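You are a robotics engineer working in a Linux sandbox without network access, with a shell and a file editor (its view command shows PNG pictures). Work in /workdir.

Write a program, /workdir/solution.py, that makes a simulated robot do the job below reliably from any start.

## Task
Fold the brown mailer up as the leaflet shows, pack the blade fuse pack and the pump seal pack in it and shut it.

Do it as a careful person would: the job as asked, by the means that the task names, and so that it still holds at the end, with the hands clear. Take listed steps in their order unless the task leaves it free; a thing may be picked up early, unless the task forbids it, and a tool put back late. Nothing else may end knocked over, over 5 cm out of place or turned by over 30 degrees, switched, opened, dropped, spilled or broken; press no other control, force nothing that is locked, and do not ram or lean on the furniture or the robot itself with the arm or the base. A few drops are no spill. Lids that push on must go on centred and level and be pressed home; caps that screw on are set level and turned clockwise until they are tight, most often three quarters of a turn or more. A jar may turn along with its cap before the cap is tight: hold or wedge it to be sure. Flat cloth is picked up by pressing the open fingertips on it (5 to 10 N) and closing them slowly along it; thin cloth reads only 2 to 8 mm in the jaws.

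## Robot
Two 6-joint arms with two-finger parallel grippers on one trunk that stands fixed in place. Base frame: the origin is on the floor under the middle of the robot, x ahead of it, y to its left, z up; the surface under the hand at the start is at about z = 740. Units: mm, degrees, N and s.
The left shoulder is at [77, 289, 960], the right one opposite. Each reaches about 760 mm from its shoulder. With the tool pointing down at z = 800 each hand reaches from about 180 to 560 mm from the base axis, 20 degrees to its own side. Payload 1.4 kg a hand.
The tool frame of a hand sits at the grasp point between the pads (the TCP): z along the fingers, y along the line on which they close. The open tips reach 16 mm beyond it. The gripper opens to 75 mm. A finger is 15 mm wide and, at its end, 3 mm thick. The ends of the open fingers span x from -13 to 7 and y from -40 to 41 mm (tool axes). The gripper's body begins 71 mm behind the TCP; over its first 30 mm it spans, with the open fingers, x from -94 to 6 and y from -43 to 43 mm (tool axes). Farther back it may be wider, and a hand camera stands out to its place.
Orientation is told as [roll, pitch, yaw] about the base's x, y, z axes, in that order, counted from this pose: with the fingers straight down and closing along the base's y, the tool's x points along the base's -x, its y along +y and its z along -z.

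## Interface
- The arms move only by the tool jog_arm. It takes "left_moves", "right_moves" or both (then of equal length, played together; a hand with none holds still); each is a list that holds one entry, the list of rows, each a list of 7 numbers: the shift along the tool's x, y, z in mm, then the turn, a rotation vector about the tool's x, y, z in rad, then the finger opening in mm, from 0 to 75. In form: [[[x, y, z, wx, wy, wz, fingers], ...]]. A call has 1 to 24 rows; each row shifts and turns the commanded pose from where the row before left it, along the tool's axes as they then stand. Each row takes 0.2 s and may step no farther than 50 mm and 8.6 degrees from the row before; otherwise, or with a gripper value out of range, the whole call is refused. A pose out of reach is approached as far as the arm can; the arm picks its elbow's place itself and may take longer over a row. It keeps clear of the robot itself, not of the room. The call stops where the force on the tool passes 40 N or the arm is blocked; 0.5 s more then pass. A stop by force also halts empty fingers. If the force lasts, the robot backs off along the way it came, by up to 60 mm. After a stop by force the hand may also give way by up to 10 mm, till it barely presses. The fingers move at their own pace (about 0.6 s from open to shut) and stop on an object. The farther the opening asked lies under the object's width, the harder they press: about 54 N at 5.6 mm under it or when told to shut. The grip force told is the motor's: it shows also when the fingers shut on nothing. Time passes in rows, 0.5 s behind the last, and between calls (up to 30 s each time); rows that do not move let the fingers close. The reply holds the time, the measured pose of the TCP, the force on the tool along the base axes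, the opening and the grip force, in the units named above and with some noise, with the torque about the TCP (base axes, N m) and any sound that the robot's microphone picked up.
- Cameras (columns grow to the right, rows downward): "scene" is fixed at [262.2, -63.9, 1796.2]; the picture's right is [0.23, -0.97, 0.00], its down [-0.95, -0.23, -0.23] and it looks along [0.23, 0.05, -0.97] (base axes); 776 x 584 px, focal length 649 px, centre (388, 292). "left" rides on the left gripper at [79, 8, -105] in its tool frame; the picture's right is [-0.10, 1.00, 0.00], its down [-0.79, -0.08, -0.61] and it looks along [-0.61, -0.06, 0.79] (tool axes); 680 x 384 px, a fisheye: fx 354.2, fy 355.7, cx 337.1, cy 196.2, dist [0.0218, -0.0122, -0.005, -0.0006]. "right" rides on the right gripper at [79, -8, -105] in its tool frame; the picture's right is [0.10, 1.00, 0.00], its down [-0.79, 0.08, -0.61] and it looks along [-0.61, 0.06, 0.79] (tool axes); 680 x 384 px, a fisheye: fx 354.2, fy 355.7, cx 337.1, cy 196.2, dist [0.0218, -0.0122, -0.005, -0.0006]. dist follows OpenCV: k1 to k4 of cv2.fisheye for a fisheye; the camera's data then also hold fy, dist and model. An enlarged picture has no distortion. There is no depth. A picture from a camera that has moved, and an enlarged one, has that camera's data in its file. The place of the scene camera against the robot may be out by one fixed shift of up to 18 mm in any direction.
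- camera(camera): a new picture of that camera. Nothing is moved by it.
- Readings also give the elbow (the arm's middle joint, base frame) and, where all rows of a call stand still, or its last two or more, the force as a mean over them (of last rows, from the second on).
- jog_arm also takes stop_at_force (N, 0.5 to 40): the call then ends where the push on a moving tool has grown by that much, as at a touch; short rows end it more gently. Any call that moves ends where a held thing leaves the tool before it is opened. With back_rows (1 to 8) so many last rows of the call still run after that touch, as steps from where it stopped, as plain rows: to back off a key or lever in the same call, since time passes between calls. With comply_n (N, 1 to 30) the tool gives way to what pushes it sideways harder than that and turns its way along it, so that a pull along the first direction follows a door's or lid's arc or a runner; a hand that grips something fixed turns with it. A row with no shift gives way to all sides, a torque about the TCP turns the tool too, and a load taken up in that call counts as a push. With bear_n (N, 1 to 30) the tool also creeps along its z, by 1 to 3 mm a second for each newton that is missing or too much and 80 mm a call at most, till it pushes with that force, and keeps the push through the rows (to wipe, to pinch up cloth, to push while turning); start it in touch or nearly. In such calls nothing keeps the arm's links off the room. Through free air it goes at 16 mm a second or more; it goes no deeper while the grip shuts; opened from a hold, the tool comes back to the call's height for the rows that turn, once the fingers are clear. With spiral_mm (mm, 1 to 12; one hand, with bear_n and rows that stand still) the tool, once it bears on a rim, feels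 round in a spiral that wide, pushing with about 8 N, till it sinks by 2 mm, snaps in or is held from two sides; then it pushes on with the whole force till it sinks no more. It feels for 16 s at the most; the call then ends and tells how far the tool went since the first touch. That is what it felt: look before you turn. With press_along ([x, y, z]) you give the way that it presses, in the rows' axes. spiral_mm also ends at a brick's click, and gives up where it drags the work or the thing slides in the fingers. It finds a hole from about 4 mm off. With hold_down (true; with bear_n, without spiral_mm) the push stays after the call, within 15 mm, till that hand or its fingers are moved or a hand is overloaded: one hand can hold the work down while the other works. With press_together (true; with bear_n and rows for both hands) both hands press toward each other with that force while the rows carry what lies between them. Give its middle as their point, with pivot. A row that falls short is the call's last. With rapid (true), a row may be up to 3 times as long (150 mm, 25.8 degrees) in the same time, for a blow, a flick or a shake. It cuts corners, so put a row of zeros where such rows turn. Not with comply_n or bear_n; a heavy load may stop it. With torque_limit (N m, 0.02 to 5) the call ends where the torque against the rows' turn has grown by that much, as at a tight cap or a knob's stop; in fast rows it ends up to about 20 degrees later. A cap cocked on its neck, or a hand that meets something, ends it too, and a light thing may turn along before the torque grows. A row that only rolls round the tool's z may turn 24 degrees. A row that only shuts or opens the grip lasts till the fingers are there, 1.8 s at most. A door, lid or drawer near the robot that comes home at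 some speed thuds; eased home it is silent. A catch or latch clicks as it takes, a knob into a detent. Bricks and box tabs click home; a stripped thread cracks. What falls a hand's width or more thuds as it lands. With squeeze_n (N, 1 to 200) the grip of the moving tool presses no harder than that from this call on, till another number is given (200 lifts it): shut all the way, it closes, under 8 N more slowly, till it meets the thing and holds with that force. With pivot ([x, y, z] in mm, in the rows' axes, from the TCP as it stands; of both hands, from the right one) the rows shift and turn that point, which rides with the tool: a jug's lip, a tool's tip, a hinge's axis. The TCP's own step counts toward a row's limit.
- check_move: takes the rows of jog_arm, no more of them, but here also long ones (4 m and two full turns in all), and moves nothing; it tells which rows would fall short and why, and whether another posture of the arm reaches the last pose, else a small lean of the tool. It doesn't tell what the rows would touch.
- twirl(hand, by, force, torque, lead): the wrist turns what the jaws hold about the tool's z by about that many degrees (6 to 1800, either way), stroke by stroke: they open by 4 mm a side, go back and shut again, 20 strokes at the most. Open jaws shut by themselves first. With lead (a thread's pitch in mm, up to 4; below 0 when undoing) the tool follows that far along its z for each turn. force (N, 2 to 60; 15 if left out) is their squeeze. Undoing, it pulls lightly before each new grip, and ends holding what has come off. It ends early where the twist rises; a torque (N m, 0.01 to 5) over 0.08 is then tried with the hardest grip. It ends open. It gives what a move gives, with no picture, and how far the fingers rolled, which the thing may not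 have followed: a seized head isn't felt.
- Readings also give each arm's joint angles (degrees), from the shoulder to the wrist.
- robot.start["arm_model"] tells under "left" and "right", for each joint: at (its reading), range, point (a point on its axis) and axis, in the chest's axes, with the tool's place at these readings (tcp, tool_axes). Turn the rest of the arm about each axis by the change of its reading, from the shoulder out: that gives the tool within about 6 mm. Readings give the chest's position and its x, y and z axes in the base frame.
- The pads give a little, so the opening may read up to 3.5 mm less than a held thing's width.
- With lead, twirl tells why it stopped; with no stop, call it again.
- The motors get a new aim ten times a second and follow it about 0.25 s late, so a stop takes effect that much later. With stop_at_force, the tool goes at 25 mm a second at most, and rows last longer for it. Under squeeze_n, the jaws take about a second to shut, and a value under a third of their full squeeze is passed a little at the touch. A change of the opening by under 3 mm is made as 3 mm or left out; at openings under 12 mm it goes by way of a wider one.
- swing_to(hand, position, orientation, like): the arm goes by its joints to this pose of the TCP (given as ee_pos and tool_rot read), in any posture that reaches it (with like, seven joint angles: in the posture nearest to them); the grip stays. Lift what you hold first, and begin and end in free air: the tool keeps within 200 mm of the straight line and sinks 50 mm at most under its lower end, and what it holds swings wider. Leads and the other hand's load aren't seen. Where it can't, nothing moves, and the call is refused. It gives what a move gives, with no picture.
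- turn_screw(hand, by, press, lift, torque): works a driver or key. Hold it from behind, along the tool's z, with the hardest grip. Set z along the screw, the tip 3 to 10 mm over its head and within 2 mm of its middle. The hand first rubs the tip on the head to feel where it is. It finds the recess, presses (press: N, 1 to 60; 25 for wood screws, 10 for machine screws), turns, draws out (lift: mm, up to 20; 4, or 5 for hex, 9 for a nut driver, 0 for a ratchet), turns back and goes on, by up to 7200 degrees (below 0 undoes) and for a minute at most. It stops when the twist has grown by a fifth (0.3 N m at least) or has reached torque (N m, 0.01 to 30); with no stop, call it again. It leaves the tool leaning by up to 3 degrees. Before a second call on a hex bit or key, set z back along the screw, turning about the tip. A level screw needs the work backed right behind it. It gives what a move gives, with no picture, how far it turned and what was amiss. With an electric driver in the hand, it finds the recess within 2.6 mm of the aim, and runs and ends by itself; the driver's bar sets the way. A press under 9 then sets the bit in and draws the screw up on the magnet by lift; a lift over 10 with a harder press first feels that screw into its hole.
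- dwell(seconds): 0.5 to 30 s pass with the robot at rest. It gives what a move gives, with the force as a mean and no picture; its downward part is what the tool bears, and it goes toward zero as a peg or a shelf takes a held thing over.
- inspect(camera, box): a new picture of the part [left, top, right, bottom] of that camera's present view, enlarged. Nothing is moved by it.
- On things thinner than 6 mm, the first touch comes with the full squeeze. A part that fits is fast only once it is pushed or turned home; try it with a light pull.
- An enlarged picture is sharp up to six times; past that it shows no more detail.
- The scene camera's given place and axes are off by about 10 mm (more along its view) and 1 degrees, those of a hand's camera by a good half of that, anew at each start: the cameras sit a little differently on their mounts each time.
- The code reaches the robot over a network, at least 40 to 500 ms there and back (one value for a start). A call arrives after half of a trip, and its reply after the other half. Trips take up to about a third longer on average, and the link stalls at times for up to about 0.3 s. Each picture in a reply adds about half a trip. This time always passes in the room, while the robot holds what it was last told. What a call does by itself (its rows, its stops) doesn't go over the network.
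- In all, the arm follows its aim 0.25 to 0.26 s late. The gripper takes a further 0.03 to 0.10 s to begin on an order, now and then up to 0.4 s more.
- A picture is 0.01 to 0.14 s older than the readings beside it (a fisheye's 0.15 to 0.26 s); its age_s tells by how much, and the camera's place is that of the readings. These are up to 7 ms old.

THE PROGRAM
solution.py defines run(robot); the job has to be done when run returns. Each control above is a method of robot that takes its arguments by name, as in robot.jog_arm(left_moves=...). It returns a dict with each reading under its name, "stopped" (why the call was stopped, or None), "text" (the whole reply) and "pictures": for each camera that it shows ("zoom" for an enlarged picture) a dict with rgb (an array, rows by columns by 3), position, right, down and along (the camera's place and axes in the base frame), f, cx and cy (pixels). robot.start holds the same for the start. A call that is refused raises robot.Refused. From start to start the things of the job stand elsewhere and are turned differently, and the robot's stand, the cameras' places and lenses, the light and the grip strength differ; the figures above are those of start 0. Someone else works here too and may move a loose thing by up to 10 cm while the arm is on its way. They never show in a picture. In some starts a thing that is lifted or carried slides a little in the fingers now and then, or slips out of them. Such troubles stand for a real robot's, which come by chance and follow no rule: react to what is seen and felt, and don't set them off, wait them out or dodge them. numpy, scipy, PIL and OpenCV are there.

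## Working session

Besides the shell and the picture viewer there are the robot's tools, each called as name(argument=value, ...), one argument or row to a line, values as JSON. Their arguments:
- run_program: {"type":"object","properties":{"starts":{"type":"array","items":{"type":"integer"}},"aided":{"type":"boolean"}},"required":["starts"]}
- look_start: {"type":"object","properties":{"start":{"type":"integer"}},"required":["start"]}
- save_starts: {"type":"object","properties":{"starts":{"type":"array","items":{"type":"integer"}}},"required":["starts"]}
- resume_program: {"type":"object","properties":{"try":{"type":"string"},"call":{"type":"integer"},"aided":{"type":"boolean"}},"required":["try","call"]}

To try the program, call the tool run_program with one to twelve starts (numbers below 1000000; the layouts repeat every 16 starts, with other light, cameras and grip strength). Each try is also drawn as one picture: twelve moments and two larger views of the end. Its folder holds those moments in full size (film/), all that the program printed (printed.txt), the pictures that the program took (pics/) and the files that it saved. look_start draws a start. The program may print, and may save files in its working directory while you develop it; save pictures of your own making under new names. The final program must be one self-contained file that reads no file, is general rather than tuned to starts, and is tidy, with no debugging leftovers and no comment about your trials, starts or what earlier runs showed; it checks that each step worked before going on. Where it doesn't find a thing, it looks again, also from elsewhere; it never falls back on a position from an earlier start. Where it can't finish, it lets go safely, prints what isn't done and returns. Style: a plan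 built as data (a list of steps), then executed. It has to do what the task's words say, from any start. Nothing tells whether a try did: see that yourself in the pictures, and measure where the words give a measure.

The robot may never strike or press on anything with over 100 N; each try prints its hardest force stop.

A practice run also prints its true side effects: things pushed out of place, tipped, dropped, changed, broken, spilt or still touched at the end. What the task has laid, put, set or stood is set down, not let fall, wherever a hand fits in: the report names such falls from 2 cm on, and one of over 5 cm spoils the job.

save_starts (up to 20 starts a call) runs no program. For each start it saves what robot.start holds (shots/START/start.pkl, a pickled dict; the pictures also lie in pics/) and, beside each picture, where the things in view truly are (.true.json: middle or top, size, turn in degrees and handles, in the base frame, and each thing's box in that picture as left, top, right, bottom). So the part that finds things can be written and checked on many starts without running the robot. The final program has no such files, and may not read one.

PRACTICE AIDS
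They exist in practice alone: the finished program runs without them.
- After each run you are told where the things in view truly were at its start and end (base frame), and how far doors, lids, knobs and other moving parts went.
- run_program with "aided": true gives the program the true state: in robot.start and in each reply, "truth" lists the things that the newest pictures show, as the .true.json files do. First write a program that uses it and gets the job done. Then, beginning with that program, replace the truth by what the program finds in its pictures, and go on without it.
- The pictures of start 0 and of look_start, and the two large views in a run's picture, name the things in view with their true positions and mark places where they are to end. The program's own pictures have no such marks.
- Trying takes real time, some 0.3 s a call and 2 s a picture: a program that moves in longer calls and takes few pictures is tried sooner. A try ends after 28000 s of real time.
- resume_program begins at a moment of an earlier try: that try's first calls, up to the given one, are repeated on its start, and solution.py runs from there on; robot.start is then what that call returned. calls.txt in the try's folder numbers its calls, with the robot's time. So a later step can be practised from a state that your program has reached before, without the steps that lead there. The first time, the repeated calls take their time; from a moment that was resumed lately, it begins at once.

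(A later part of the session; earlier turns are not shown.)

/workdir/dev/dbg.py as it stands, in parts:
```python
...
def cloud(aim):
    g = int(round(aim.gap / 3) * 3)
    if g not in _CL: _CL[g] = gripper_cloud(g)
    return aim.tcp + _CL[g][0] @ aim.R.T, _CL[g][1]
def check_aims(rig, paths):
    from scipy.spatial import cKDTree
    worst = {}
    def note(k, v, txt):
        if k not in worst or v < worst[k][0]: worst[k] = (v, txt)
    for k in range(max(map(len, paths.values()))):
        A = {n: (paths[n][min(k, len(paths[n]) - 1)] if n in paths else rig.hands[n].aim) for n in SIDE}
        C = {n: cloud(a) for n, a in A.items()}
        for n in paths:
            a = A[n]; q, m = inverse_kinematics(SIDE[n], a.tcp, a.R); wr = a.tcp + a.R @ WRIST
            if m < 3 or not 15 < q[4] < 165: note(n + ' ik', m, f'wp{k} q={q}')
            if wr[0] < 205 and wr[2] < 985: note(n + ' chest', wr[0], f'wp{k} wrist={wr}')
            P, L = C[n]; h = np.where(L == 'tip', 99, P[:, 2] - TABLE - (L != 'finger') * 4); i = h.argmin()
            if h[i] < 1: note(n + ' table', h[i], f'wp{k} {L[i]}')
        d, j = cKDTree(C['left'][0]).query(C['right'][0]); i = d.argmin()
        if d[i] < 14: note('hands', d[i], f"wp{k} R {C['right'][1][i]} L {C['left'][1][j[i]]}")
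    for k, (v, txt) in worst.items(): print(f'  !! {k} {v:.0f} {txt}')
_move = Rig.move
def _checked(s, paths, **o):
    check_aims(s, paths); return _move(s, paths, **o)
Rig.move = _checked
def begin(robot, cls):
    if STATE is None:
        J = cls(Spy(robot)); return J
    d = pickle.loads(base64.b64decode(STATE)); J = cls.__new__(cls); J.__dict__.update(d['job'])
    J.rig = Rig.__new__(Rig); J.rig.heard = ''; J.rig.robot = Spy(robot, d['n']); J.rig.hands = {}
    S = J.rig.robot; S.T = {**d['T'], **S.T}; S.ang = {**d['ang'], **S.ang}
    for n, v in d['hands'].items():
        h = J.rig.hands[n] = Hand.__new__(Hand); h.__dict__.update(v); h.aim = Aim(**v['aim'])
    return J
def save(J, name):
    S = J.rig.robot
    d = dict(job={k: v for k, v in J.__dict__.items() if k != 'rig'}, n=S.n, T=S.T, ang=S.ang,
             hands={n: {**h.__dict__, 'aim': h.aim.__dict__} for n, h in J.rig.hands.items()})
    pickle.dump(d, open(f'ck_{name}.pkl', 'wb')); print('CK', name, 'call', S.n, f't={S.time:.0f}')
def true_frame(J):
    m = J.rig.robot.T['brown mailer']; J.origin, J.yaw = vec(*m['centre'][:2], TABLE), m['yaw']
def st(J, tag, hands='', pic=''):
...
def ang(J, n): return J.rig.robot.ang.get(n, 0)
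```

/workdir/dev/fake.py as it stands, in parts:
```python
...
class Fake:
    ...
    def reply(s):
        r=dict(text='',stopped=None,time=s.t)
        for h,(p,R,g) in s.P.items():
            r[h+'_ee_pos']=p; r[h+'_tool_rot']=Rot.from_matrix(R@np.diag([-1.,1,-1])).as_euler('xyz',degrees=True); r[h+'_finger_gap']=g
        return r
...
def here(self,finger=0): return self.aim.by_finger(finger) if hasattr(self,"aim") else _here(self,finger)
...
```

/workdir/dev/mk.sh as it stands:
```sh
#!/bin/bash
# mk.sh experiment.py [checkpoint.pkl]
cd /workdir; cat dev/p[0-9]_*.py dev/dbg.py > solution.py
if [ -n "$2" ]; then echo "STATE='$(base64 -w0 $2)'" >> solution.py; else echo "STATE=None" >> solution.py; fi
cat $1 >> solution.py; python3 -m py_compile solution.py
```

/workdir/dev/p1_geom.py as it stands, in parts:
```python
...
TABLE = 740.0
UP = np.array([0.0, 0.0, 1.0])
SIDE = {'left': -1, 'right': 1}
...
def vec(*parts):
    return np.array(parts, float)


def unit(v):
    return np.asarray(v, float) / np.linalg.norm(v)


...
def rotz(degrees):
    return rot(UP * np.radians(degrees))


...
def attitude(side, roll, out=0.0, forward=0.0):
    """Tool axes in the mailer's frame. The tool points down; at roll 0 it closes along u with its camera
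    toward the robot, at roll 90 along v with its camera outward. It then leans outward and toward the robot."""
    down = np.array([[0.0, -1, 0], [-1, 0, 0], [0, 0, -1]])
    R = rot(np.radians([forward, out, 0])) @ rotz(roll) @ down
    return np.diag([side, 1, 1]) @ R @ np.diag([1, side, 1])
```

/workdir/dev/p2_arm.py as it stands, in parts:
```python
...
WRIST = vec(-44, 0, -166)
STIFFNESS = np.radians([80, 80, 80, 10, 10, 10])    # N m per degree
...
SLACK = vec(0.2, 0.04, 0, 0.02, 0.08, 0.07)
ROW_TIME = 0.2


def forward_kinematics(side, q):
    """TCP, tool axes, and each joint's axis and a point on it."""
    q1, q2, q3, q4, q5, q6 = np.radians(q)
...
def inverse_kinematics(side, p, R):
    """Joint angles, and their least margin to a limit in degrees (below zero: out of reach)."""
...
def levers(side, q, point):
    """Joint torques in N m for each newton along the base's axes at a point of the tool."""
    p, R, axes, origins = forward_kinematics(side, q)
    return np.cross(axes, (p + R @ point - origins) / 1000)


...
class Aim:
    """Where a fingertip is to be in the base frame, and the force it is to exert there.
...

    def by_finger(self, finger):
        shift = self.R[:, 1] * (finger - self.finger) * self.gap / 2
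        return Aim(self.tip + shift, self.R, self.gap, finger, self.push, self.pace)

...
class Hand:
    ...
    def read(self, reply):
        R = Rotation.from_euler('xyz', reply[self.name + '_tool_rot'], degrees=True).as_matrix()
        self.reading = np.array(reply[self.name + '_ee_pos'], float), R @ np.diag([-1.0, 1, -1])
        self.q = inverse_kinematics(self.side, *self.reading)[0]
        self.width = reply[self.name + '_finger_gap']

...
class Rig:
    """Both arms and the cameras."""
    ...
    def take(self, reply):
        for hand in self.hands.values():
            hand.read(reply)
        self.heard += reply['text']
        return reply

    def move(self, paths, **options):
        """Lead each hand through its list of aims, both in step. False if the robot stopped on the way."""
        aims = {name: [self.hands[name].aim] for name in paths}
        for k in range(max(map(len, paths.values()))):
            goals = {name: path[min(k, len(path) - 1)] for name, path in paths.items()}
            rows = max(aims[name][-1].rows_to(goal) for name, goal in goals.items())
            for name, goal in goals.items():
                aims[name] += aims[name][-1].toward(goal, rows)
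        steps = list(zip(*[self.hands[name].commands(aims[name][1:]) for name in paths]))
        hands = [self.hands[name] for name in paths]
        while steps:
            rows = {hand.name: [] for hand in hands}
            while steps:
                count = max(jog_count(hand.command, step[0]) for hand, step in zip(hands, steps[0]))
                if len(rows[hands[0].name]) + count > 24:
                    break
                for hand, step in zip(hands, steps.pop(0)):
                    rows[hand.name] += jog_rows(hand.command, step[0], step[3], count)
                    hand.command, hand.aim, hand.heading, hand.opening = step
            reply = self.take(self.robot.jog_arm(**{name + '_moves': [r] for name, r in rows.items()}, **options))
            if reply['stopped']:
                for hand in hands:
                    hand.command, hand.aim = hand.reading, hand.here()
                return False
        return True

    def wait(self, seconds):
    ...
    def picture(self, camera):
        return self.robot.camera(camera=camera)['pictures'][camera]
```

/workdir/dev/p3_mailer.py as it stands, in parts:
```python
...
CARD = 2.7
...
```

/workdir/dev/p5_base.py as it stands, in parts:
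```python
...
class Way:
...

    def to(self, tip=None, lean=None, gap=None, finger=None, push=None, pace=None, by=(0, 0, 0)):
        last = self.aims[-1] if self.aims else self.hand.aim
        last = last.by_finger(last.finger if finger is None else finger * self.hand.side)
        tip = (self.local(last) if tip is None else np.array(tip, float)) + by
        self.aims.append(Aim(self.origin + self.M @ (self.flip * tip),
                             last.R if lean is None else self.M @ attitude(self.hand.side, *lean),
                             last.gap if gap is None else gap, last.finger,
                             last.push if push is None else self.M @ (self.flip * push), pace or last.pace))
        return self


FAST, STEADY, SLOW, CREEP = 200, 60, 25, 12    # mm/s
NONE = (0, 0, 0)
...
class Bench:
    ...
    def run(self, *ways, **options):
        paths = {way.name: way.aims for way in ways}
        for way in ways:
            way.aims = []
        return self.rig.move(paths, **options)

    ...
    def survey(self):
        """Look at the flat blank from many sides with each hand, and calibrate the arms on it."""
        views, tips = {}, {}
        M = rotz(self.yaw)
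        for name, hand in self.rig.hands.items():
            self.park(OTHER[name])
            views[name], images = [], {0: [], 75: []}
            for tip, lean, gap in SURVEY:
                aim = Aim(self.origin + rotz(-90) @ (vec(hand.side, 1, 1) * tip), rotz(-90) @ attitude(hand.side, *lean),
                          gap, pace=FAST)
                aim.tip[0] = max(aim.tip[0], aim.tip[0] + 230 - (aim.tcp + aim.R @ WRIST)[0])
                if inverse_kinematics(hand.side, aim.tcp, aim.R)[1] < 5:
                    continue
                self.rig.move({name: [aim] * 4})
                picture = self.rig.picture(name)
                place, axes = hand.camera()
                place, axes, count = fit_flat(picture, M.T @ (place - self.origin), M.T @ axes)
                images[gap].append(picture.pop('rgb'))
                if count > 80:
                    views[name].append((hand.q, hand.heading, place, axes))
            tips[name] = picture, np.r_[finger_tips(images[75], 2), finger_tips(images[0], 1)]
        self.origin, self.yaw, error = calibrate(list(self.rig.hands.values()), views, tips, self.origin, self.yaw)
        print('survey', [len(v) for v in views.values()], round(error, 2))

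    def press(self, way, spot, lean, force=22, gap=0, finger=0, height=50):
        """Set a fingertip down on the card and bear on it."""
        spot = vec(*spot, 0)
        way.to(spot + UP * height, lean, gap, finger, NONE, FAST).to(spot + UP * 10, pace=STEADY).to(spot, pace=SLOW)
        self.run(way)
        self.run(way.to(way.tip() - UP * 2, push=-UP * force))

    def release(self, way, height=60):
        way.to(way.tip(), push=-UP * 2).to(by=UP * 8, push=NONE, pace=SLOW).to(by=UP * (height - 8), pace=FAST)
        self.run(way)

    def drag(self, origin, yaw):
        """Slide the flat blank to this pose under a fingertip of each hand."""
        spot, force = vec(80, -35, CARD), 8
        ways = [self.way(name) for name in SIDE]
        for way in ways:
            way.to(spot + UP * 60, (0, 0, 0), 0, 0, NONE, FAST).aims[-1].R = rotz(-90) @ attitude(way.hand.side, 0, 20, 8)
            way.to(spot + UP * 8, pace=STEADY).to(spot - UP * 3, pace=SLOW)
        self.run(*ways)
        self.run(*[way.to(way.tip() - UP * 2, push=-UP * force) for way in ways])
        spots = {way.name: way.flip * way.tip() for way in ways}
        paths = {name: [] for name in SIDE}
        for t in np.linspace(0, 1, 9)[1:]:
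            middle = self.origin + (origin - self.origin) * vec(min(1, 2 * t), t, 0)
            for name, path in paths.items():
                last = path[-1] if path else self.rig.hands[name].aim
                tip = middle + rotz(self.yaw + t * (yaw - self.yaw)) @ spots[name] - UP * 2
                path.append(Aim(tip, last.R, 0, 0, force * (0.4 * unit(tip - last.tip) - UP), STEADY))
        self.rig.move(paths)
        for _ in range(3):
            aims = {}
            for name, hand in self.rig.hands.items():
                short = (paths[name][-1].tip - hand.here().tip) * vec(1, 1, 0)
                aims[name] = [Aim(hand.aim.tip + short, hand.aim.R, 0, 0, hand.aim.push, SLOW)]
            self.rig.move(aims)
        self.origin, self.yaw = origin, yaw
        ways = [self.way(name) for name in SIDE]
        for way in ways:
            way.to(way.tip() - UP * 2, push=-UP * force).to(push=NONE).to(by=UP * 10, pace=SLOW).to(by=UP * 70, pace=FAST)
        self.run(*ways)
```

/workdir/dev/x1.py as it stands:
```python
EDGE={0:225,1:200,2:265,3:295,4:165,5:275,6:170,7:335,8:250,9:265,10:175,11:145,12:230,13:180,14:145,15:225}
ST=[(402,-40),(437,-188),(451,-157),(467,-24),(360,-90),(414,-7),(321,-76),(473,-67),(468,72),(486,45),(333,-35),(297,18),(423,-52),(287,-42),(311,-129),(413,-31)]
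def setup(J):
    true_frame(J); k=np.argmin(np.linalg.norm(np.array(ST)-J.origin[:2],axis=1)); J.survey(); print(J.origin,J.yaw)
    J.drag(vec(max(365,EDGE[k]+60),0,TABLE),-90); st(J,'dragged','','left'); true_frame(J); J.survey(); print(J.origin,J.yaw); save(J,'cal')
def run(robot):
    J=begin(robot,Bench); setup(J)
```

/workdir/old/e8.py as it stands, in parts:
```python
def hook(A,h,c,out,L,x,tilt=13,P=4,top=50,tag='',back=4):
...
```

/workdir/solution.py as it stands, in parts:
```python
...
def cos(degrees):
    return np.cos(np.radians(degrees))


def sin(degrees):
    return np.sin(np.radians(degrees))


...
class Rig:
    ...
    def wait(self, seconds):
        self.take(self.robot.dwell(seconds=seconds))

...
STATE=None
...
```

```bash
cd /workdir && python3 - <<'EOF'
p='dev/p2_arm.py'; s=open(p).read()
s=s.replace('''ROW_TIME = 0.2
''','''ROW_TIME = 0.2
CHEST = 170, 875                                    # the robot's chest fills what is behind this x and under this z
HULL = np.array([(0, 0, 16)] + [(x, y, z) for x, half, z in ((6, 60, -50), (-94, 45, -60), (100, 22, -98), (100, 22, -125),
                                                             (-44, 35, -170)) for y in (-half, half)], float)
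''')
s=s.replace('''    def by_finger(self, finger):''','''    def margin(self, side):
        """How freely the arm takes this pose: below zero it meets a joint's limit or the robot's chest."""
        hull = self.tcp + HULL @ self.R.T
        clear = np.maximum(hull[:, 0] - CHEST[0], hull[:, 2] - CHEST[1]).min()
        q, slack = inverse_kinematics(side, self.tcp, self.R)
        return min(slack, q[4] - 12, clear / 3)

    def by_finger(self, finger):''')
s=s.replace('''            if reply['stopped']:
                for hand in hands:
                    hand.command, hand.aim = hand.reading, hand.here()
                return False
        return True
''','''            if reply['stopped'] or 'out of reach' in reply['text']:
                for hand in hands:
                    if reply['stopped'] or f'{hand.name} hand out of reach' in reply['text']:
                        self.restart(hand, reply)
                return False
        return True

    def restart(self, hand, reply):
        """Go on from where the hand is, after a move that did not run as commanded."""
        hand.command = hand.reading
        if not reply['stopped']:
            try:
                self.take(self.robot.swing_to(hand=hand.name, position=reply[hand.name + '_ee_pos'],
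                                              orientation=reply[hand.name + '_tool_rot'],
                                              like=reply[hand.name + '_joint angles']))
            except self.robot.Refused:
                pass
        hand.aim = hand.here()
''')
open(p,'w').write(s)
p='dev/p5_base.py'; s=open(p).read()
s=s.replace('''                aim.tip[0] = max(aim.tip[0], aim.tip[0] + 230 - (aim.tcp + aim.R @ WRIST)[0])
                if inverse_kinematics(hand.side, aim.tcp, aim.R)[1] < 5:
                    continue
''','''                shifts = [Aim(aim.tip + (dx, -hand.side * dy, 0), aim.R, gap, pace=FAST)
                          for dx, dy in ((0, 0), (30, 0), (-30, 0), (0, 50), (60, 0), (-50, 50), (60, 60), (100, 30))]
                aim = next((shifted for shifted in shifts if shifted.margin(hand.side) > 7), None)
                if aim is None:
                    continue
''')
i=s.index('    def drag(')
s=s[:i]+'''    def drag(self, origin, yaw):
        """Slide the flat blank to this pose under a fingertip of each hand."""
        force, ways = 8, [self.way(name) for name in SIDE]
        middle = rotz(-self.yaw) @ (vec(390, 0, TABLE) - self.origin)
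        middle *= min(1, 45 / np.linalg.norm(middle))
        spots = {name: middle + rotz((yaw - self.yaw) / 2) @ vec(75 * side, 0, CARD) for name, side in SIDE.items()}
        for way in ways:
            way.to(way.flip * spots[way.name] + UP * 70, None, 0, 0, NONE, FAST)
            way.aims[-1].R = rotz(-90) @ attitude(way.hand.side, 80, 25, 5)
            way.to(by=UP * -62, pace=STEADY).to(by=UP * -11, pace=SLOW)
        self.run(*ways)
        self.run(*[way.to(way.tip() - UP * 2, push=-UP * force) for way in ways])
        spots = {way.name: way.flip * way.tip() - UP * 2 for way in ways}
        paths = {name: [] for name in SIDE}
        for t in np.linspace(0, 1, 9)[1:]:
            middle = self.origin + (origin - self.origin) * vec(min(1, 2 * t), t, 0)
            for name, path in paths.items():
                last = path[-1] if path else self.rig.hands[name].aim
                tip = middle + rotz(self.yaw + t * (yaw - self.yaw)) @ spots[name]
                path.append(Aim(tip, last.R, 0, 0, force * (0.4 * unit(tip - last.tip) - UP), STEADY))
        self.rig.move(paths)
        for _ in range(3):
            aims = {}
            for name, hand in self.rig.hands.items():
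                short = (paths[name][-1].tip - hand.here().tip) * vec(1, 1, 0)
                aims[name] = [Aim(hand.aim.tip + short, hand.aim.R, 0, 0, hand.aim.push, SLOW)]
            print(self.rig.hands['left'].here().tip - paths['left'][-1].tip, short)
            self.rig.move(aims)
        self.origin, self.yaw = origin, yaw
        ways = [self.way(name) for name in SIDE]
        for way in ways:
            way.to(way.tip() - UP * 2, push=-UP * force).to(push=NONE).to(by=UP * 10, pace=SLOW).to(by=UP * 70, pace=FAST)
        self.run(*ways)
'''
open(p,'w').write(s)
p='dev/dbg.py'; s=open(p).read()
i=s.index('def check_aims'); j=s.index('def begin(')
s=s[:i]+'''def check_aims(rig, paths):
    from scipy.spatial import cKDTree
    worst = {}
    def note(k, v, txt):
        if k not in worst or v < worst[k][0]: worst[k] = (v, txt)
    def cmd(n, a):
        q = inverse_kinematics(SIDE[n], a.tcp, a.R)[0]; p, R = forward_kinematics(SIDE[n], q + levers(SIDE[n], q, a.point) @ a.push / STIFFNESS)[:2]
        return Aim(p + R @ vec(1, 0, 16), R, a.gap)
    for k in range(max(map(len, paths.values()))):
        A = {n: (paths[n][min(k, len(paths[n]) - 1)] if n in paths else rig.hands[n].aim) for n in SIDE}
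        for tag, B in (('', A), ('cmd', {n: cmd(n, a) for n, a in A.items()})):
            C = {n: cloud(a) for n, a in B.items()}
            for n in paths:
                a = B[n]; q, m = inverse_kinematics(SIDE[n], a.tcp, a.R); P, L = C[n]
                if m < 3 or not 12 < q[4] < 165: note(n + ' ik', m, f'{tag} wp{k} q={q}')
                h = np.maximum(P[:, 0] - 163, P[:, 2] - 865); i = h.argmin()
                if h[i] < 6: note(n + ' chest', h[i], f'{tag} wp{k} {L[i]}')
                h = np.where(L == 'tip', 99, P[:, 2] - TABLE - (L != 'finger') * 4); i = h.argmin()
                if h[i] < 1 and not tag: note(n + ' table', h[i], f'wp{k} {L[i]}')
            d, j = cKDTree(C['left'][0]).query(C['right'][0]); d = d - 22 * (np.isin(C['right'][1], ('cam', 'stalk')) | np.isin(C['left'][1][j], ('cam', 'stalk'))); i = d.argmin()
            if d[i] < 14: note('hands', d[i], f"{tag} wp{k} R {C['right'][1][i]} L {C['left'][1][j[i]]}")
    for k, (v, txt) in worst.items(): print(f'  !! L{sys._getframe(3).f_lineno} {k} {v:.0f} {txt}')
_move = Rig.move
def _checked(s, paths, **o):
    check_aims(s, paths); return _move(s, paths, **o)
Rig.move = _checked
'''+s[j:]
open(p,'w').write(s)
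EOF
grep -o "left_joint[a-z _]*" -m1 runs/022_start5/printed.txt; python3 -c "
import pickle; d=pickle.load(open('/workdir/shots/0/start.pkl','rb')); print([k for k in d])"
dev/mk.sh dev/x1.py; for n in 0 1 7 8 9 11 13 14; do echo s$n; SURVEY=1 python3 dev/fake.py $n 2>&1 | grep -E '!!|rror' ; done
```

```text
['stopped', 'text', 'time', 'left_ee_pos', 'left_tool_rot', 'left_contact_force', 'left_wrist_torque', 'left_finger_gap', 'left_grasp_force', 'left_joint angles', 'left_elbow', 'right_ee_pos', 'right_tool_rot', 'right_contact_force', 'right_wrist_torque', 'right_finger_gap', 'right_grasp_force', 'right_joint angles', 'right_elbow', 'chest position', 'chest axes', 'pictures', 'arm_model']
s0
s1
s7
s8
  !! L557 left ik -5  wp0 q=[ 12.   58.9  36.3  93.4  77.  -11. ]
  !! L557 left ik -5 cmd wp0 q=[ 12.   58.9  36.3  93.4  77.  -11. ]
s9
s11
s13
s14
```

```bash
cd /workdir && python3 - <<'EOF'
p='dev/p5_base.py'; s=open(p).read()
s=s.replace("attitude(way.hand.side, 80, 25, 5)","attitude(way.hand.side, 80, 25, 12)")
s=s.replace('''    def to(self, tip=None''','''    def settle(self):
        """Take the place where the fingertip rests as its aim."""
        self.hand.aim.tip = self.hand.here(self.hand.aim.finger).tip
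        return self

    def arc(self, hinge, out, radius, angles, force=0.0, thrust=0.0, pace=None, lean=None, up=UP):
        """Swing the fingertip about a crease, pushing along the swing with force and toward the crease with thrust."""
        for k, angle in enumerate(angles):
            radial, ahead = cos(angle) * out + sin(angle) * up, cos(angle) * up - sin(angle) * out
            self.to(hinge + radius * radial, lean and lean(angle), push=force * ahead - thrust * radial, pace=pace)
        return self

    def to(self, tip=None''')
s=s.replace('''    def release(self''','''    def hook(self, way, edge, out, lean, gap=60, finger=1):
        """Set an open finger on the table beside a flat edge and draw its pad against that edge."""
        way.to(edge + 4 * out + UP * 50, lean, gap, finger, NONE, FAST).to(by=UP * -42, pace=STEADY)
        self.run(way.to(by=UP * -9, pace=CREEP))
        table = way.tip()[2]
        for force in (3, 5, 7):
            self.run(way.to(edge + UP * (table - 3), push=-force * out))
            if (way.tip() - edge) @ out < -0.5:
                break
        return way.settle().tip()

    def release(self''')
s=s.replace("            print(self.rig.hands['left'].here().tip - paths['left'][-1].tip, short)\n","")
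s=s.replace("FAST, STEADY, SLOW, CREEP = 200, 60, 25, 12","FAST, STEADY, SLOW, CREEP = 200, 60, 25, 10")
open(p,'w').write(s)
EOF
cat > dev/xs.py <<'EOF'
EDGE={0:225,1:200,2:265,3:295,4:165,5:275,6:170,7:335,8:250,9:265,10:175,11:145,12:230,13:180,14:145,15:225}
ST=[(402,-40),(437,-188),(451,-157),(467,-24),(360,-90),(414,-7),(321,-76),(473,-67),(468,72),(486,45),(333,-35),(297,18),(423,-52),(287,-42),(311,-129),(413,-31)]
def setup(J):
    true_frame(J); k=np.argmin(np.linalg.norm(np.array(ST)-J.origin[:2],axis=1)); J.survey(); m=J.rig.robot.T['brown mailer']; off=J.origin-vec(*m['centre'][:2],TABLE)
    J.drag(vec(max(365,EDGE[k]+60),0,TABLE)+off*vec(1,0,0),-90); st(J,'dragged','','left')
    if not globals().get('FAKE'): true_frame(J); J.origin+=off
    J.survey(); print(J.origin,J.yaw); save(J,'cal')
EOF
cat > dev/x3.py <<'EOF'
def stageA(J):
    H,W=J.way('left'),J.way('right'); out=vec(0,-1,0); hinge=vec(40,56.5,1.35)
    J.run(W.to((60,-100,120),(90,15,10),60,1,NONE,FAST))
    J.press(H,(45,102),(90,35,-12),24)
    p=J.hook(W,vec(40,-119.5,0),out,(90,15,8)); st(J,'hooked','right left','right'); c=vec(p[0],56.5,p[2]); r=56.5-p[1]
    J.run(W.arc(c,out,r,(0,2,5,10,20,30,40),1.2,3.5,80)); st(J,'lift1','right')
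    J.run(W.arc(c,out,r,(30,20,12),0.5,2,STEADY).to(by=(0,-14,0),push=NONE)); st(J,'rest','right')
    J.run(W.to((40,-128,5),pace=STEADY)); st(J,'low','right')
    J.run(W.to((40,-119,5),push=(0,2.5,0),pace=SLOW)); st(J,'engaged','right','right')
    lean=lambda a:(90,15,8)
    for a,rr in ((10,175),(25,173),(45,169),(65,166),(85,164),(100,163)):
        W.arc(hinge,out,rr,[a-np.degrees(12*cos(min(a,90))/rr)],1.2,2.5*cos(min(a,90)),80)
    J.run(W); st(J,'lift2','right left')
    J.run(W.arc(hinge,out,150,[100],1.2,1,SLOW)); J.rig.wait(8); st(J,'deep','right','right')
    J.run(W.arc(hinge,out,150,[90,80,72],0.5,0,STEADY)); J.run(W.to(gap=0,push=NONE).to().to().to()); st(J,'pinched','right')
    crease=lambda a: hinge+113*vec(0,-cos(a),sin(a))
    def wall(a,b): return W.to(crease(a)+37*vec(0,-cos(b),sin(b)),(90,15,90-b),finger=0,pace=STEADY)
    J.run(wall(55,85)); st(J,'55','right'); J.run(H.to(H.tip(),push=-UP*2).to(by=(0,0,8),push=NONE,pace=SLOW).to((200,60,110),(90,35,0),pace=FAST))
    for a in (40,25,10,0): wall(a,90)
    J.run(W.to(push=(0,0,-2))); st(J,'down','right')
    wall(0,105); J.run(wall(0,115)); J.rig.wait(3); st(J,'115','right'); J.run(wall(0,80)); J.run(W.to(gap=40,push=NONE).to().to().to(by=UP*70,pace=STEADY)); st(J,'free','','right left scene')
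def run(robot):
    J=begin(robot,Bench)
    if not STATE: setup(J)
    stageA(J); save(J,'A')
EOF
sed -i 's#cat dev/p\[0-9\]_\*.py dev/dbg.py#cat dev/p[0-9]_*.py dev/dbg.py dev/xs.py#' dev/mk.sh; sed -i 's/_lineno}/_lineno}/; s/L{sys._getframe(3).f_lineno}/{sys._getframe(3).f_code.co_name}:{sys._getframe(3).f_lineno}/' dev/dbg.py
dev/mk.sh dev/x3.py; for n in 7 8 14; do echo s$n; python3 dev/fake.py $n 2>&1 | grep -E '!!|rror|line' ; done; grep -n "def stageA" solution.py
```

```text
s7
  !! stageA:767 right ik 3 cmd wp5 q=[ 30.9  51.7  42.9  69.1  82.  -58.1]
s8
s14
755:def stageA(J):
```

run_program(
  starts=[14,9],
  aided=true,
)

```text
start 14: the program ran to its end; ended at 236 s after 103 calls; force stops 0; side effects: none; picture: runs/024_start14/film.png
truly, at the start (base frame, mm): brown mailer middle [311.0, -129.0, 741.0], turned -95.0 degrees; blade fuse pack middle [353.0, 301.0, 749.0], turned 80.0 degrees; brown mailer inside top [315.0, -129.0, 743.0], turned -95.0 degrees; pump seal pack middle [346.0, -446.0, 749.0], turned -57.0 degrees; brown mailer right wall top middle [297.0, -293.0, 741.0], turned to 0.0 degrees (shut 90.0, open 0.0); brown mailer right outer wall middle [300.0, -258.0, 741.0], turned to -0.0 degrees (shut 90.0, open 0.0); brown mailer right inner wall middle [295.0, -327.0, 741.0], turned to 0.0 degrees (shut 90.0, open 0.0); brown mailer right front ear middle [215.0, -241.0, 741.0], turned to -0.0 degrees (shut 90.0, open 0.0); brown mailer right back ear middle [387.0, -255.0, 741.0], turned to 0.0 degrees (shut 90.0, open 0.0); brown mailer front wall middle [224.0, -121.0, 741.0], turned to 0.0 degrees (shut 90.0, open 0.0); brown mailer back wall middle [399.0, -136.0, 741.0], turned to -0.0 degrees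 (shut 90.0, open 0.0); brown mailer right lid wing middle [476.0, -253.0, 741.0], turned to 0.0 degrees (shut 90.0, open 0.0); brown mailer lid middle [485.0, -143.0, 741.0], turned to -0.0 degrees (shut 90.0, open 0.0); brown mailer left front ear middle [235.0, -2.0, 741.0], turned to -0.0 degrees (shut 90.0, open 0.0); brown mailer left outer wall middle [322.0, 1.0, 741.0], turned to -0.0 degrees (shut 90.0, open 0.0); brown mailer left back ear middle [407.0, -16.0, 741.0], turned to 0.0 degrees (shut 90.0, open 0.0)
truly, at the end (base frame, mm): brown mailer middle [360.0, -17.0, 742.0], turned -91.0 degrees; blade fuse pack middle [353.0, 301.0, 749.0], turned 80.0 degrees; brown mailer inside top [364.0, -17.0, 743.0], turned -91.0 degrees; pump seal pack middle [346.0, -446.0, 749.0], turned -57.0 degrees; brown mailer front wall middle [272.0, -16.0, 742.0], turned to 0.1 degrees (shut 90.0, open 0.0); brown mailer left inner wall middle [363.0, 182.0, 742.0], turned to -0.0 degrees (shut 90.0, open 0.0); brown mailer left wall top middle [362.0, 148.0, 742.0], turned to 0.2 degrees (shut 90.0, open 0.0); brown mailer right front ear middle [271.0, -136.0, 742.0], turned to -0.0 degrees (shut 90.0, open 0.0); brown mailer left back ear middle [448.0, 102.0, 742.0], turned to 0.1 degrees (shut 90.0, open 0.0); brown mailer left outer wall middle [362.0, 113.0, 742.0], turned to 0.1 degrees (shut 90.0, open 0.0); brown mailer right outer wall middle [358.0, -147.0, 742.0], turned to 0.0 degrees (shut 90.0, open 0.0); brown mailer right wall top middle [357.0, -182.0, 742.0], turned to 0.0 degrees (shut 90.0, open 0.0); brown mailer left lid wing middle [536.0, 91.0, 742.0], turned to 0.1 degrees (shut 90.0, open 0.0); brown mailer back wall middle [448.0,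 -18.0, 742.0], turned to -0.0 degrees (shut 90.0, open 0.0); brown mailer left front ear middle [275.0, 104.0, 742.0], turned to -0.0 degrees (shut 90.0, open 0.0); brown mailer right inner wall middle [357.0, -216.0, 742.0], turned to 0.0 degrees (shut 90.0, open 0.0)
truly, parts that move: brown mailer right wall top turns from 90 (shut) to 0 (open) degrees: 0 at the start, 0 to 0 on the way, 0 at the end; brown mailer right outer wall turns from 90 (shut) to 0 (open) degrees: -0 at the start, -0 to -0 on the way, 0 at the end; brown mailer right inner wall turns from 90 (shut) to 0 (open) degrees: 0 at the start, 0 to 0 on the way, 0 at the end; brown mailer right front ear turns from 90 (shut) to 0 (open) degrees: -0 at the start, -0.1 to -0 on the way, -0 at the end; brown mailer right back ear turns from 90 (shut) to 0 (open) degrees: 0 at the start, 0 to 0.1 on the way, 0.1 at the end; brown mailer front wall turns from 90 (shut) to 0 (open) degrees: 0 at the start, 0 to 0.1 on the way, 0.1 at the end; brown mailer back wall turns from 90 (shut) to 0 (open) degrees: -0 at the start, -0 to -0 on the way, -0 at the end; brown mailer right lid wing turns from 90 (shut) to 0 (open) degrees: 0 at the start, 0 to 0 on the way, 0 at the end
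survey [7, 8] 0.45
  !! setup:751 hands 13  wp0 R body L body
  !! setup:751 hands 6  wp0 R body L body
#41 dragged |  | M 359 -17 -91 |
survey [8, 8] 0.54
[350.3 -20.7 740. ] -91.59413725304658
CK cal call 75 t=165
#82 hooked |  | M 360 -17 -91 | r[  41.2 -117.1    4. ] e[0. 0. 0.] f[-2.   5.5 -6.5] g60 l[47.2 97.9  0.9] e[ 2.5 -2.2 -3.6] f[  0.    0.3 -21.9] g0
#83 lift1 |  | M 360 -17 -91 | r[ 32.5 -52.8 121.8] e[-8.7 23.6  6.2] f[ 0.4 -0.  -1. ] g60
#84 rest |  | M 360 -17 -91 | r[  39.6 -122.9   41.9] e[-1.6  4.4  1.8] f[-0.3 -0.7 -0.8] g60
#85 low |  | M 360 -17 -91 | r[  44.5 -129.3    4.6] e[ 4.5 -1.3 -0.4] f[-1.   0.1 -1.3] g60
#87 engaged |  | M 360 -17 -91 | r[  35.7 -109.1    8.1] e[-4.3  9.9  3.1] f[-0.8  1.5 -2.8] g60
#88 lift2 |  | M 360 -17 -91 | r[ 38.7  95.4 164.3] e[-1.3 10.6  2.5] f[-0.1 -0.1 -0.7] g60 l[47.4 98.7  1.1] e[ 2.7 -1.4 -3.4] f[ -0.1   0.3 -21.9] g0
#91 deep |  | M 360 -17 -91 | r[ 37.7  88.4 148.4] e[-2.3  5.8 -0.7] f[ 0.2  0.2 -0.6] g60
#93 pinched |  | M 360 -17 -91 | r[ 38.5   9.6 144.3] e[-1.5 -0.5  0.3] f[ 0.1  0.3 -0.7] g0
#94 55 |  | M 360 -17 -91 | r[ 38.5 -11.4 132. ] e[-1.5  0.1  1.2] f[-0.2  0.3 -1.6] g0
#96 down |  | M 360 -17 -91 | r[ 47.2 -63.3  34. ] e[ 7.2 -6.8 -4.4] f[-0.6  0.4 -0.6] g0
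#98 115 |  | M 360 -17 -91 | r[ 41.4 -37.1  32.2] e[ 1.4  3.8 -2.7] f[-0.3 -0.5 -1.1] g0
#103 free |  | M 360 -17 -91 |
CK A call 103 t=235

start 9: the program ran to its end; ended at 220 s after 109 calls; force stops 0; side effects: none; picture: runs/024_start9/film.png
truly, at the start (base frame, mm): brown mailer middle [486.0, 45.0, 741.0], turned -151.0 degrees; blade fuse pack middle [458.0, 309.0, 749.0], turned -114.0 degrees; brown mailer inside top [488.0, 41.0, 743.0], turned -151.0 degrees; pump seal pack middle [454.0, -340.0, 749.0], turned -109.0 degrees; brown mailer right inner wall middle [311.0, -51.0, 741.0], turned to 0.0 degrees (shut 90.0, open 0.0); brown mailer right front ear middle [339.0, 63.0, 741.0], turned to -0.0 degrees (shut 90.0, open 0.0); brown mailer right wall top middle [341.0, -34.0, 741.0], turned to 0.0 degrees (shut 90.0, open 0.0); brown mailer right outer wall middle [372.0, -17.0, 741.0], turned to -0.0 degrees (shut 90.0, open 0.0); brown mailer right back ear middle [422.0, -89.0, 741.0], turned to 0.0 degrees (shut 90.0, open 0.0); brown mailer front wall middle [444.0, 122.0, 741.0], turned to 0.0 degrees (shut 90.0, open 0.0); brown mailer right lid wing middle [473.0, -161.0, 741.0], turned to 0.0 degrees (shut 90.0, open 0.0); brown mailer back wall middle [528.0, -32.0, 741.0], turned to -0.0 degrees (shut 90.0, open 0.0); brown mailer left front ear middle [549.0, 179.0, 741.0], turned to -0.0 degrees (shut 90.0, open 0.0); brown mailer lid middle [570.0, -108.0, 741.0], turned to -0.0 degrees (shut 90.0, open 0.0); brown mailer left outer wall middle [600.0, 107.0, 741.0], turned to -0.0 degrees (shut 90.0, open 0.0); brown mailer tuck flap middle [609.0, -181.0, 741.0], turned to -0.0 degrees (shut 90.0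, open 0.0)
truly, at the end (base frame, mm): brown mailer middle [410.0, 17.0, 742.0], turned -117.0 degrees; blade fuse pack middle [458.0, 309.0, 749.0], turned -114.0 degrees; brown mailer inside top [413.0, 16.0, 743.0], turned -117.0 degrees; pump seal pack middle [454.0, -340.0, 749.0], turned -109.0 degrees; brown mailer left outer wall middle [470.0, 133.0, 742.0], turned to -0.0 degrees (shut 90.0, open 0.0); brown mailer left back ear middle [542.0, 84.0, 742.0], turned to 0.0 degrees (shut 90.0, open 0.0); brown mailer left wall top middle [486.0, 164.0, 742.0], turned to 0.0 degrees (shut 90.0, open 0.0); brown mailer front wall middle [332.0, 58.0, 742.0], turned to -0.0 degrees (shut 90.0, open 0.0); brown mailer back wall middle [488.0, -23.0, 742.0], turned to 0.0 degrees (shut 90.0, open 0.0); brown mailer left inner wall middle [501.0, 194.0, 742.0], turned to 0.0 degrees (shut 90.0, open 0.0); brown mailer right front ear middle [277.0, -49.0, 742.0], turned to 0.0 degrees (shut 90.0, open 0.0); brown mailer left front ear middle [388.0, 164.0, 742.0], turned to 0.0 degrees (shut 90.0, open 0.0); brown mailer left lid wing middle [616.0, 34.0, 742.0], turned to 0.0 degrees (shut 90.0, open 0.0); brown mailer right outer wall middle [350.0, -98.0, 742.0], turned to -0.0 degrees (shut 90.0, open 0.0); brown mailer right wall top middle [333.0, -129.0, 742.0], turned to 0.1 degrees (shut 90.0, open 0.0); brown mailer lid middle [564.0, -63.0, 742.0], turned to 0.0 degrees (shut 90.0, open 0.0)
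truly, parts that move: brown mailer right inner wall turns from 90 (shut) to 0 (open) degrees: 0 at the start, 0 to 0 on the way, 0 at the end; brown mailer right front ear turns from 90 (shut) to 0 (open) degrees: -0 at the start, -0 to -0 on the way, 0 at the end; brown mailer right wall top turns from 90 (shut) to 0 (open) degrees: 0 at the start, 0 to 0.1 on the way, 0.1 at the end; brown mailer right outer wall turns from 90 (shut) to 0 (open) degrees: -0 at the start, -0 to -0 on the way, -0 at the end; brown mailer right back ear turns from 90 (shut) to 0 (open) degrees: 0 at the start, 0 to 0 on the way, 0 at the end; brown mailer front wall turns from 90 (shut) to 0 (open) degrees: 0 at the start, 0 to 0 on the way, -0 at the end; brown mailer right lid wing turns from 90 (shut) to 0 (open) degrees: 0 at the start, 0 to 0 on the way, 0 at the end; brown mailer back wall turns from 90 (shut) to 0 (open) degrees: -0 at the start, -0 to -0 on the way, 0 at the end
survey [7, 7] 0.47
#41 dragged |  | M 402 20 -118 |
survey [8, 8] 0.48
[405.7  31.9 740. ] -116.16304484936802
CK cal call 75 t=154
  !! press:594 left ik -34  wp0 q=[ 23.8  82.8  13.8  98.8  55.9 -97.1]
  >>#77 left hand out of reach, approached as far as the arm can: row 19 (row 19: the arm would meet the other arm; short by 10.0 mm and 4.0 degrees)
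  !! press:595 left ik -2  wp0 q=[ 20.1  70.4  32.   87.1  57.1 -80.2]
  >>#79 left hand out of reach, approached as far as the arm can: row 1 (row 1: the arm would meet the other arm; short by 17.0 mm and 2.0 degrees)
#85 hooked |  | M 402 20 -118 | r[  38.7 -121.1    1. ] e[0. 0. 0.] f[-0.2  7.4 -1.6] g61 l[76.8 46.9 64.9] e[-0.  -0.1 -0.1] f[0.8 0.1 3.9] g0
#86 lift1 |  | M 407 19 -118 | r[ 39.  -60.6 113.1] e[ 0.3 19.  -2. ] f[0.4 0.  0.8] g60
#87 rest |  | M 407 19 -118 | r[  39.8 -126.3   39.7] e[1.1 5.  1.8] f[-0.5 -0.9 -1.5] g60
#88 low |  | M 407 19 -118 | r[  41.3 -131.5    4.6] e[ 1.3 -3.5 -0.4] f[-0.3  0.5 -0.4] g60
#90 engaged |  | M 409 17 -118 | r[  35.8 -111.5    5.9] e[-4.2  7.5  0.9] f[ 0.2  1.4 -0.3] g60
#91 lift2 |  | M 410 17 -117 | r[ 39.8  91.5 163. ] e[-0.2  6.7  1.1] f[-0.4  0.3 -1.3] g60 l[76.7 46.7 64.8] e[-0.1 -0.3 -0.2] f[ 0.9 -0.   4.2] g0
#94 deep |  | M 410 17 -117 | r[ 40.7  88.  146.4] e[ 0.7  5.4 -2.7] f[ 0.1 -0.   0.1] g60
#96 pinched |  | M 410 17 -117 | r[ 39.2   9.1 141.7] e[-0.8 -1.  -2.3] f[ 0.1  0.1 -0.1] g0
#97 55 |  | M 410 17 -117 | r[ 38.9  -9.9 131.2] e[-1.1  1.6  0.5] f[-0.2 -0.1 -0.5] g0
  !! stageA:772 left ik -17  wp2 q=[   6.    75.2   13.8  104.6   57.4 -114.1]
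  >>#98 left hand out of reach, approached as far as the arm can: row 4 (row 4: joint 4 at its end (1 is at the shoulder); short by 23.0 mm and 2.0 degrees)
#100 down |  | M 410 17 -117 | r[ 47.6 -59.3  32.7] e[ 7.6 -2.8 -5.6] f[-0.5  0.2 -0.7] g0
  >>#101 right hand out of reach, approached as far as the arm can: row 4 (row 4: the arm would meet the other arm; short by 5.0 mm and 5.0 degrees)
#103 115 |  | M 410 17 -117 | r[ 45.  -45.9  32.6] e[0. 0. 0.] f[-0.5 -0.  -2.4] g0
  >>#105 right hand out of reach, approached as far as the arm can: row 9 (row 9: the arm would meet the other arm; short by 6.0 mm and 0.0 degrees)
#109 free |  | M 410 17 -117 |
CK A call 109 t=219
```

```bash
cd /workdir && ls runs/024_start14/pics | tail -12; python3 - <<'EOF'
import cv2,glob
f=sorted(glob.glob('/workdir/runs/024_start14/pics/*_right.png'))
a=cv2.imread([x for x in f if '/082' in x][0]); cv2.imwrite('/tmp/a.png',cv2.resize(a[60:260,200:560],None,fx=3,fy=3,interpolation=cv2.INTER_CUBIC))
EOF
```

```text
106_right.json
106_right.png
112_right.json
112_right.png
117_right.json
117_right.png
128_right.json
128_right.png
129_left.json
129_left.png
130_scene.json
130_scene.pngTraceback (most recent call last):
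  File "<stdin>", line 3, in <module>
IndexError: list index out of range
```

View /tmp/a.png

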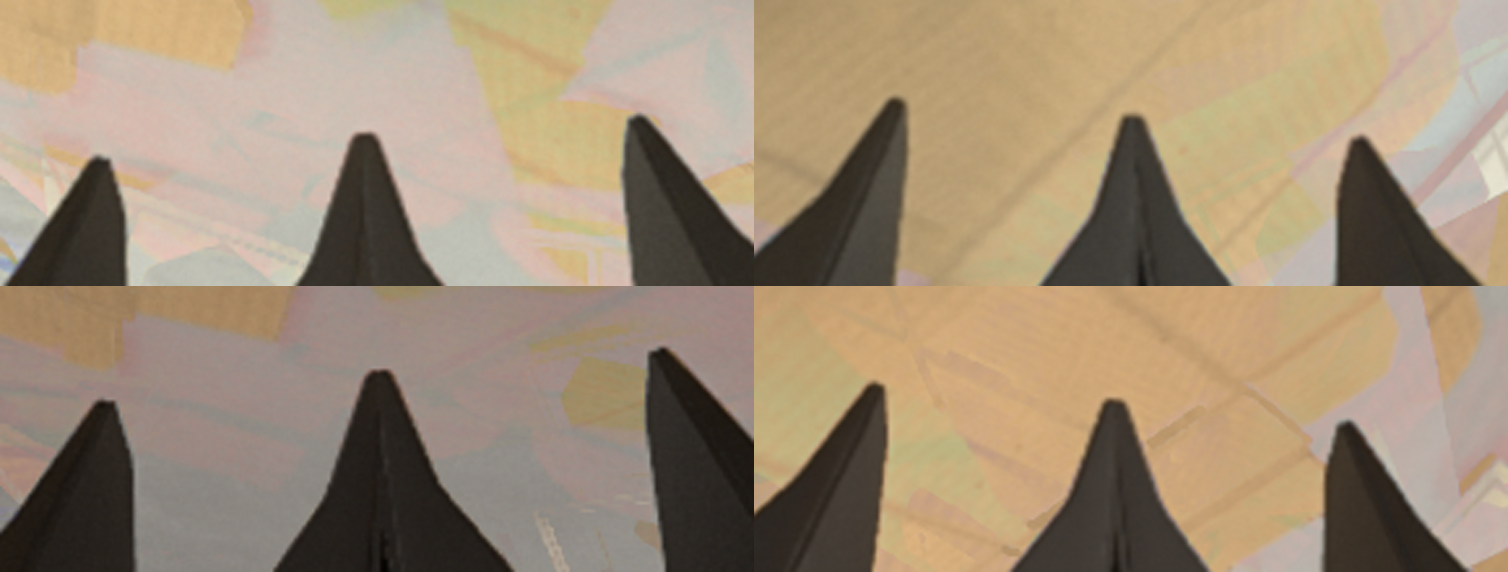

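View /workdir/runs/024_start9/film.png

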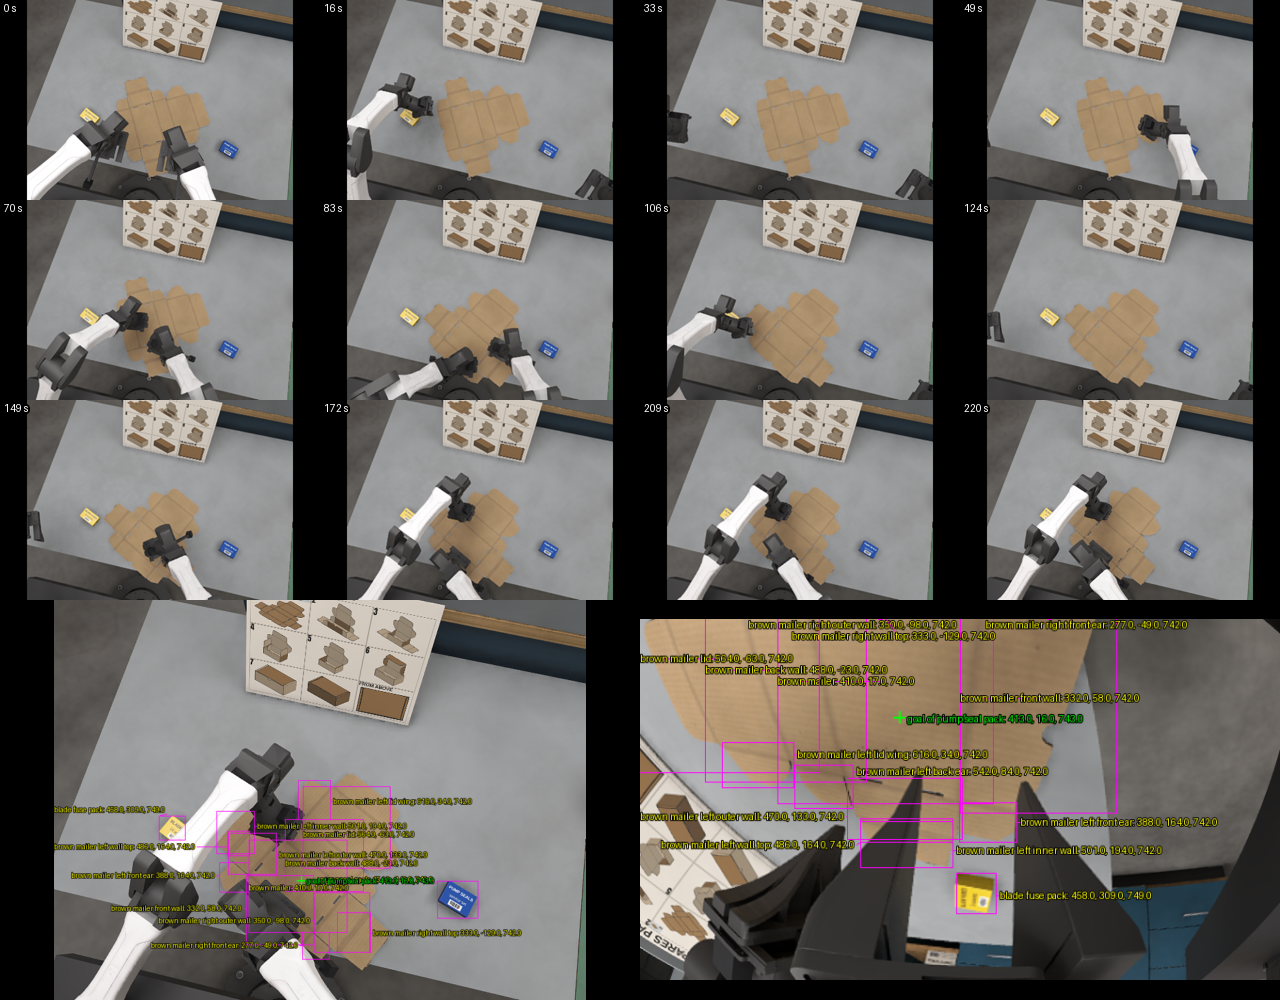

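```bash
cd /workdir && python3 - <<'EOF'
import cv2,glob
f=sorted(glob.glob('/workdir/runs/024_start14/pics/*_right.png'))
print(f[-5:])
a=[cv2.resize(cv2.imread(x)[70:230,330:530],None,fx=3,fy=3,interpolation=cv2.INTER_CUBIC) for x in f[-4:-2]]; cv2.imwrite('/tmp/a.png',cv2.hconcat(a))
EOF
```

```text
['/workdir/runs/024_start14/pics/097_right.png', '/workdir/runs/024_start14/pics/106_right.png', '/workdir/runs/024_start14/pics/112_right.png', '/workdir/runs/024_start14/pics/117_right.png', '/workdir/runs/024_start14/pics/128_right.png']
```

View /tmp/a.png

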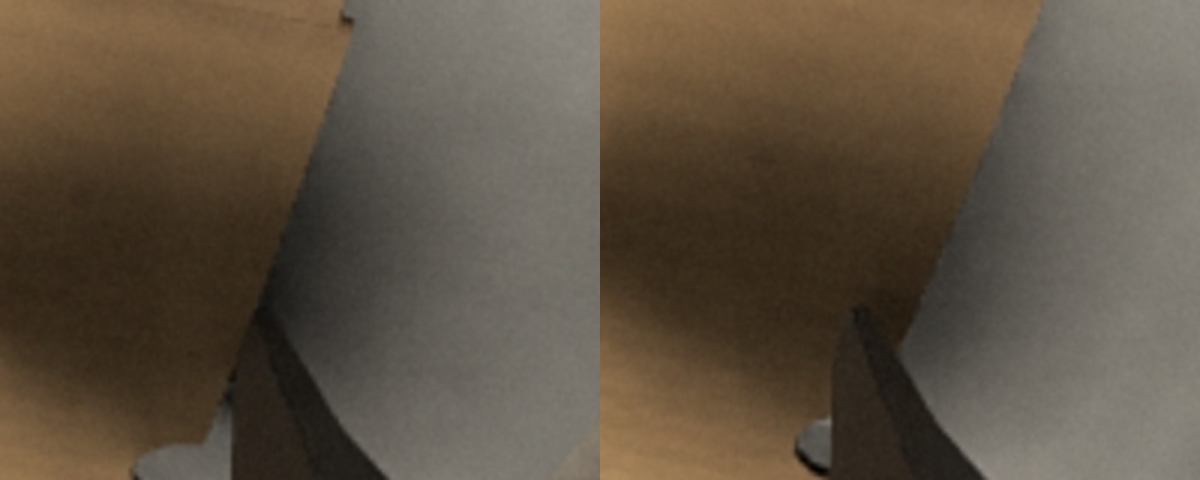

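```bash
cd /workdir && cat > dev/x4.py <<'EOF'
def run(robot):
    J=begin(robot,Bench); H,W=J.way('left'),J.way('right'); out=vec(0,-1,0)
    J.run(W.to((90,-100,120),(90,0,10),60,1,NONE,FAST))
    J.press(H,(45,102),(90,35,-12),24)
    for lean,P,pace in (((90,15,8),3.5,10),((90,0,8),3.5,10),((90,0,2),3.5,10),((90,0,20),3.5,10),((90,0,8),6,10)):
        p=J.hook(W,vec(45,-119.5,0),out,lean); J.rig.picture('right'); c=vec(p[0],56.5,p[2]); r=56.5-p[1]; log=f'{lean} {P} {pace} {p} f{W.force()}'
        for a in (0,1,2,3,5,8,12):
            J.run(W.arc(c,out,r,[a],0.5,P,pace)); log+=f' |{W.tip()[1:]} {ang(J,"back"):.1f} {W.force()[1:]}'
            if W.tip()[1]>56.5-r*cos(a)+10: break
        print(log); J.run(W.to(by=(0,-15,10),push=NONE,pace=STEADY)); st(J,'rest')
EOF
dev/mk.sh dev/x4.py runs/024_start14/ck_cal.pkl
```

```text
(no output)
```

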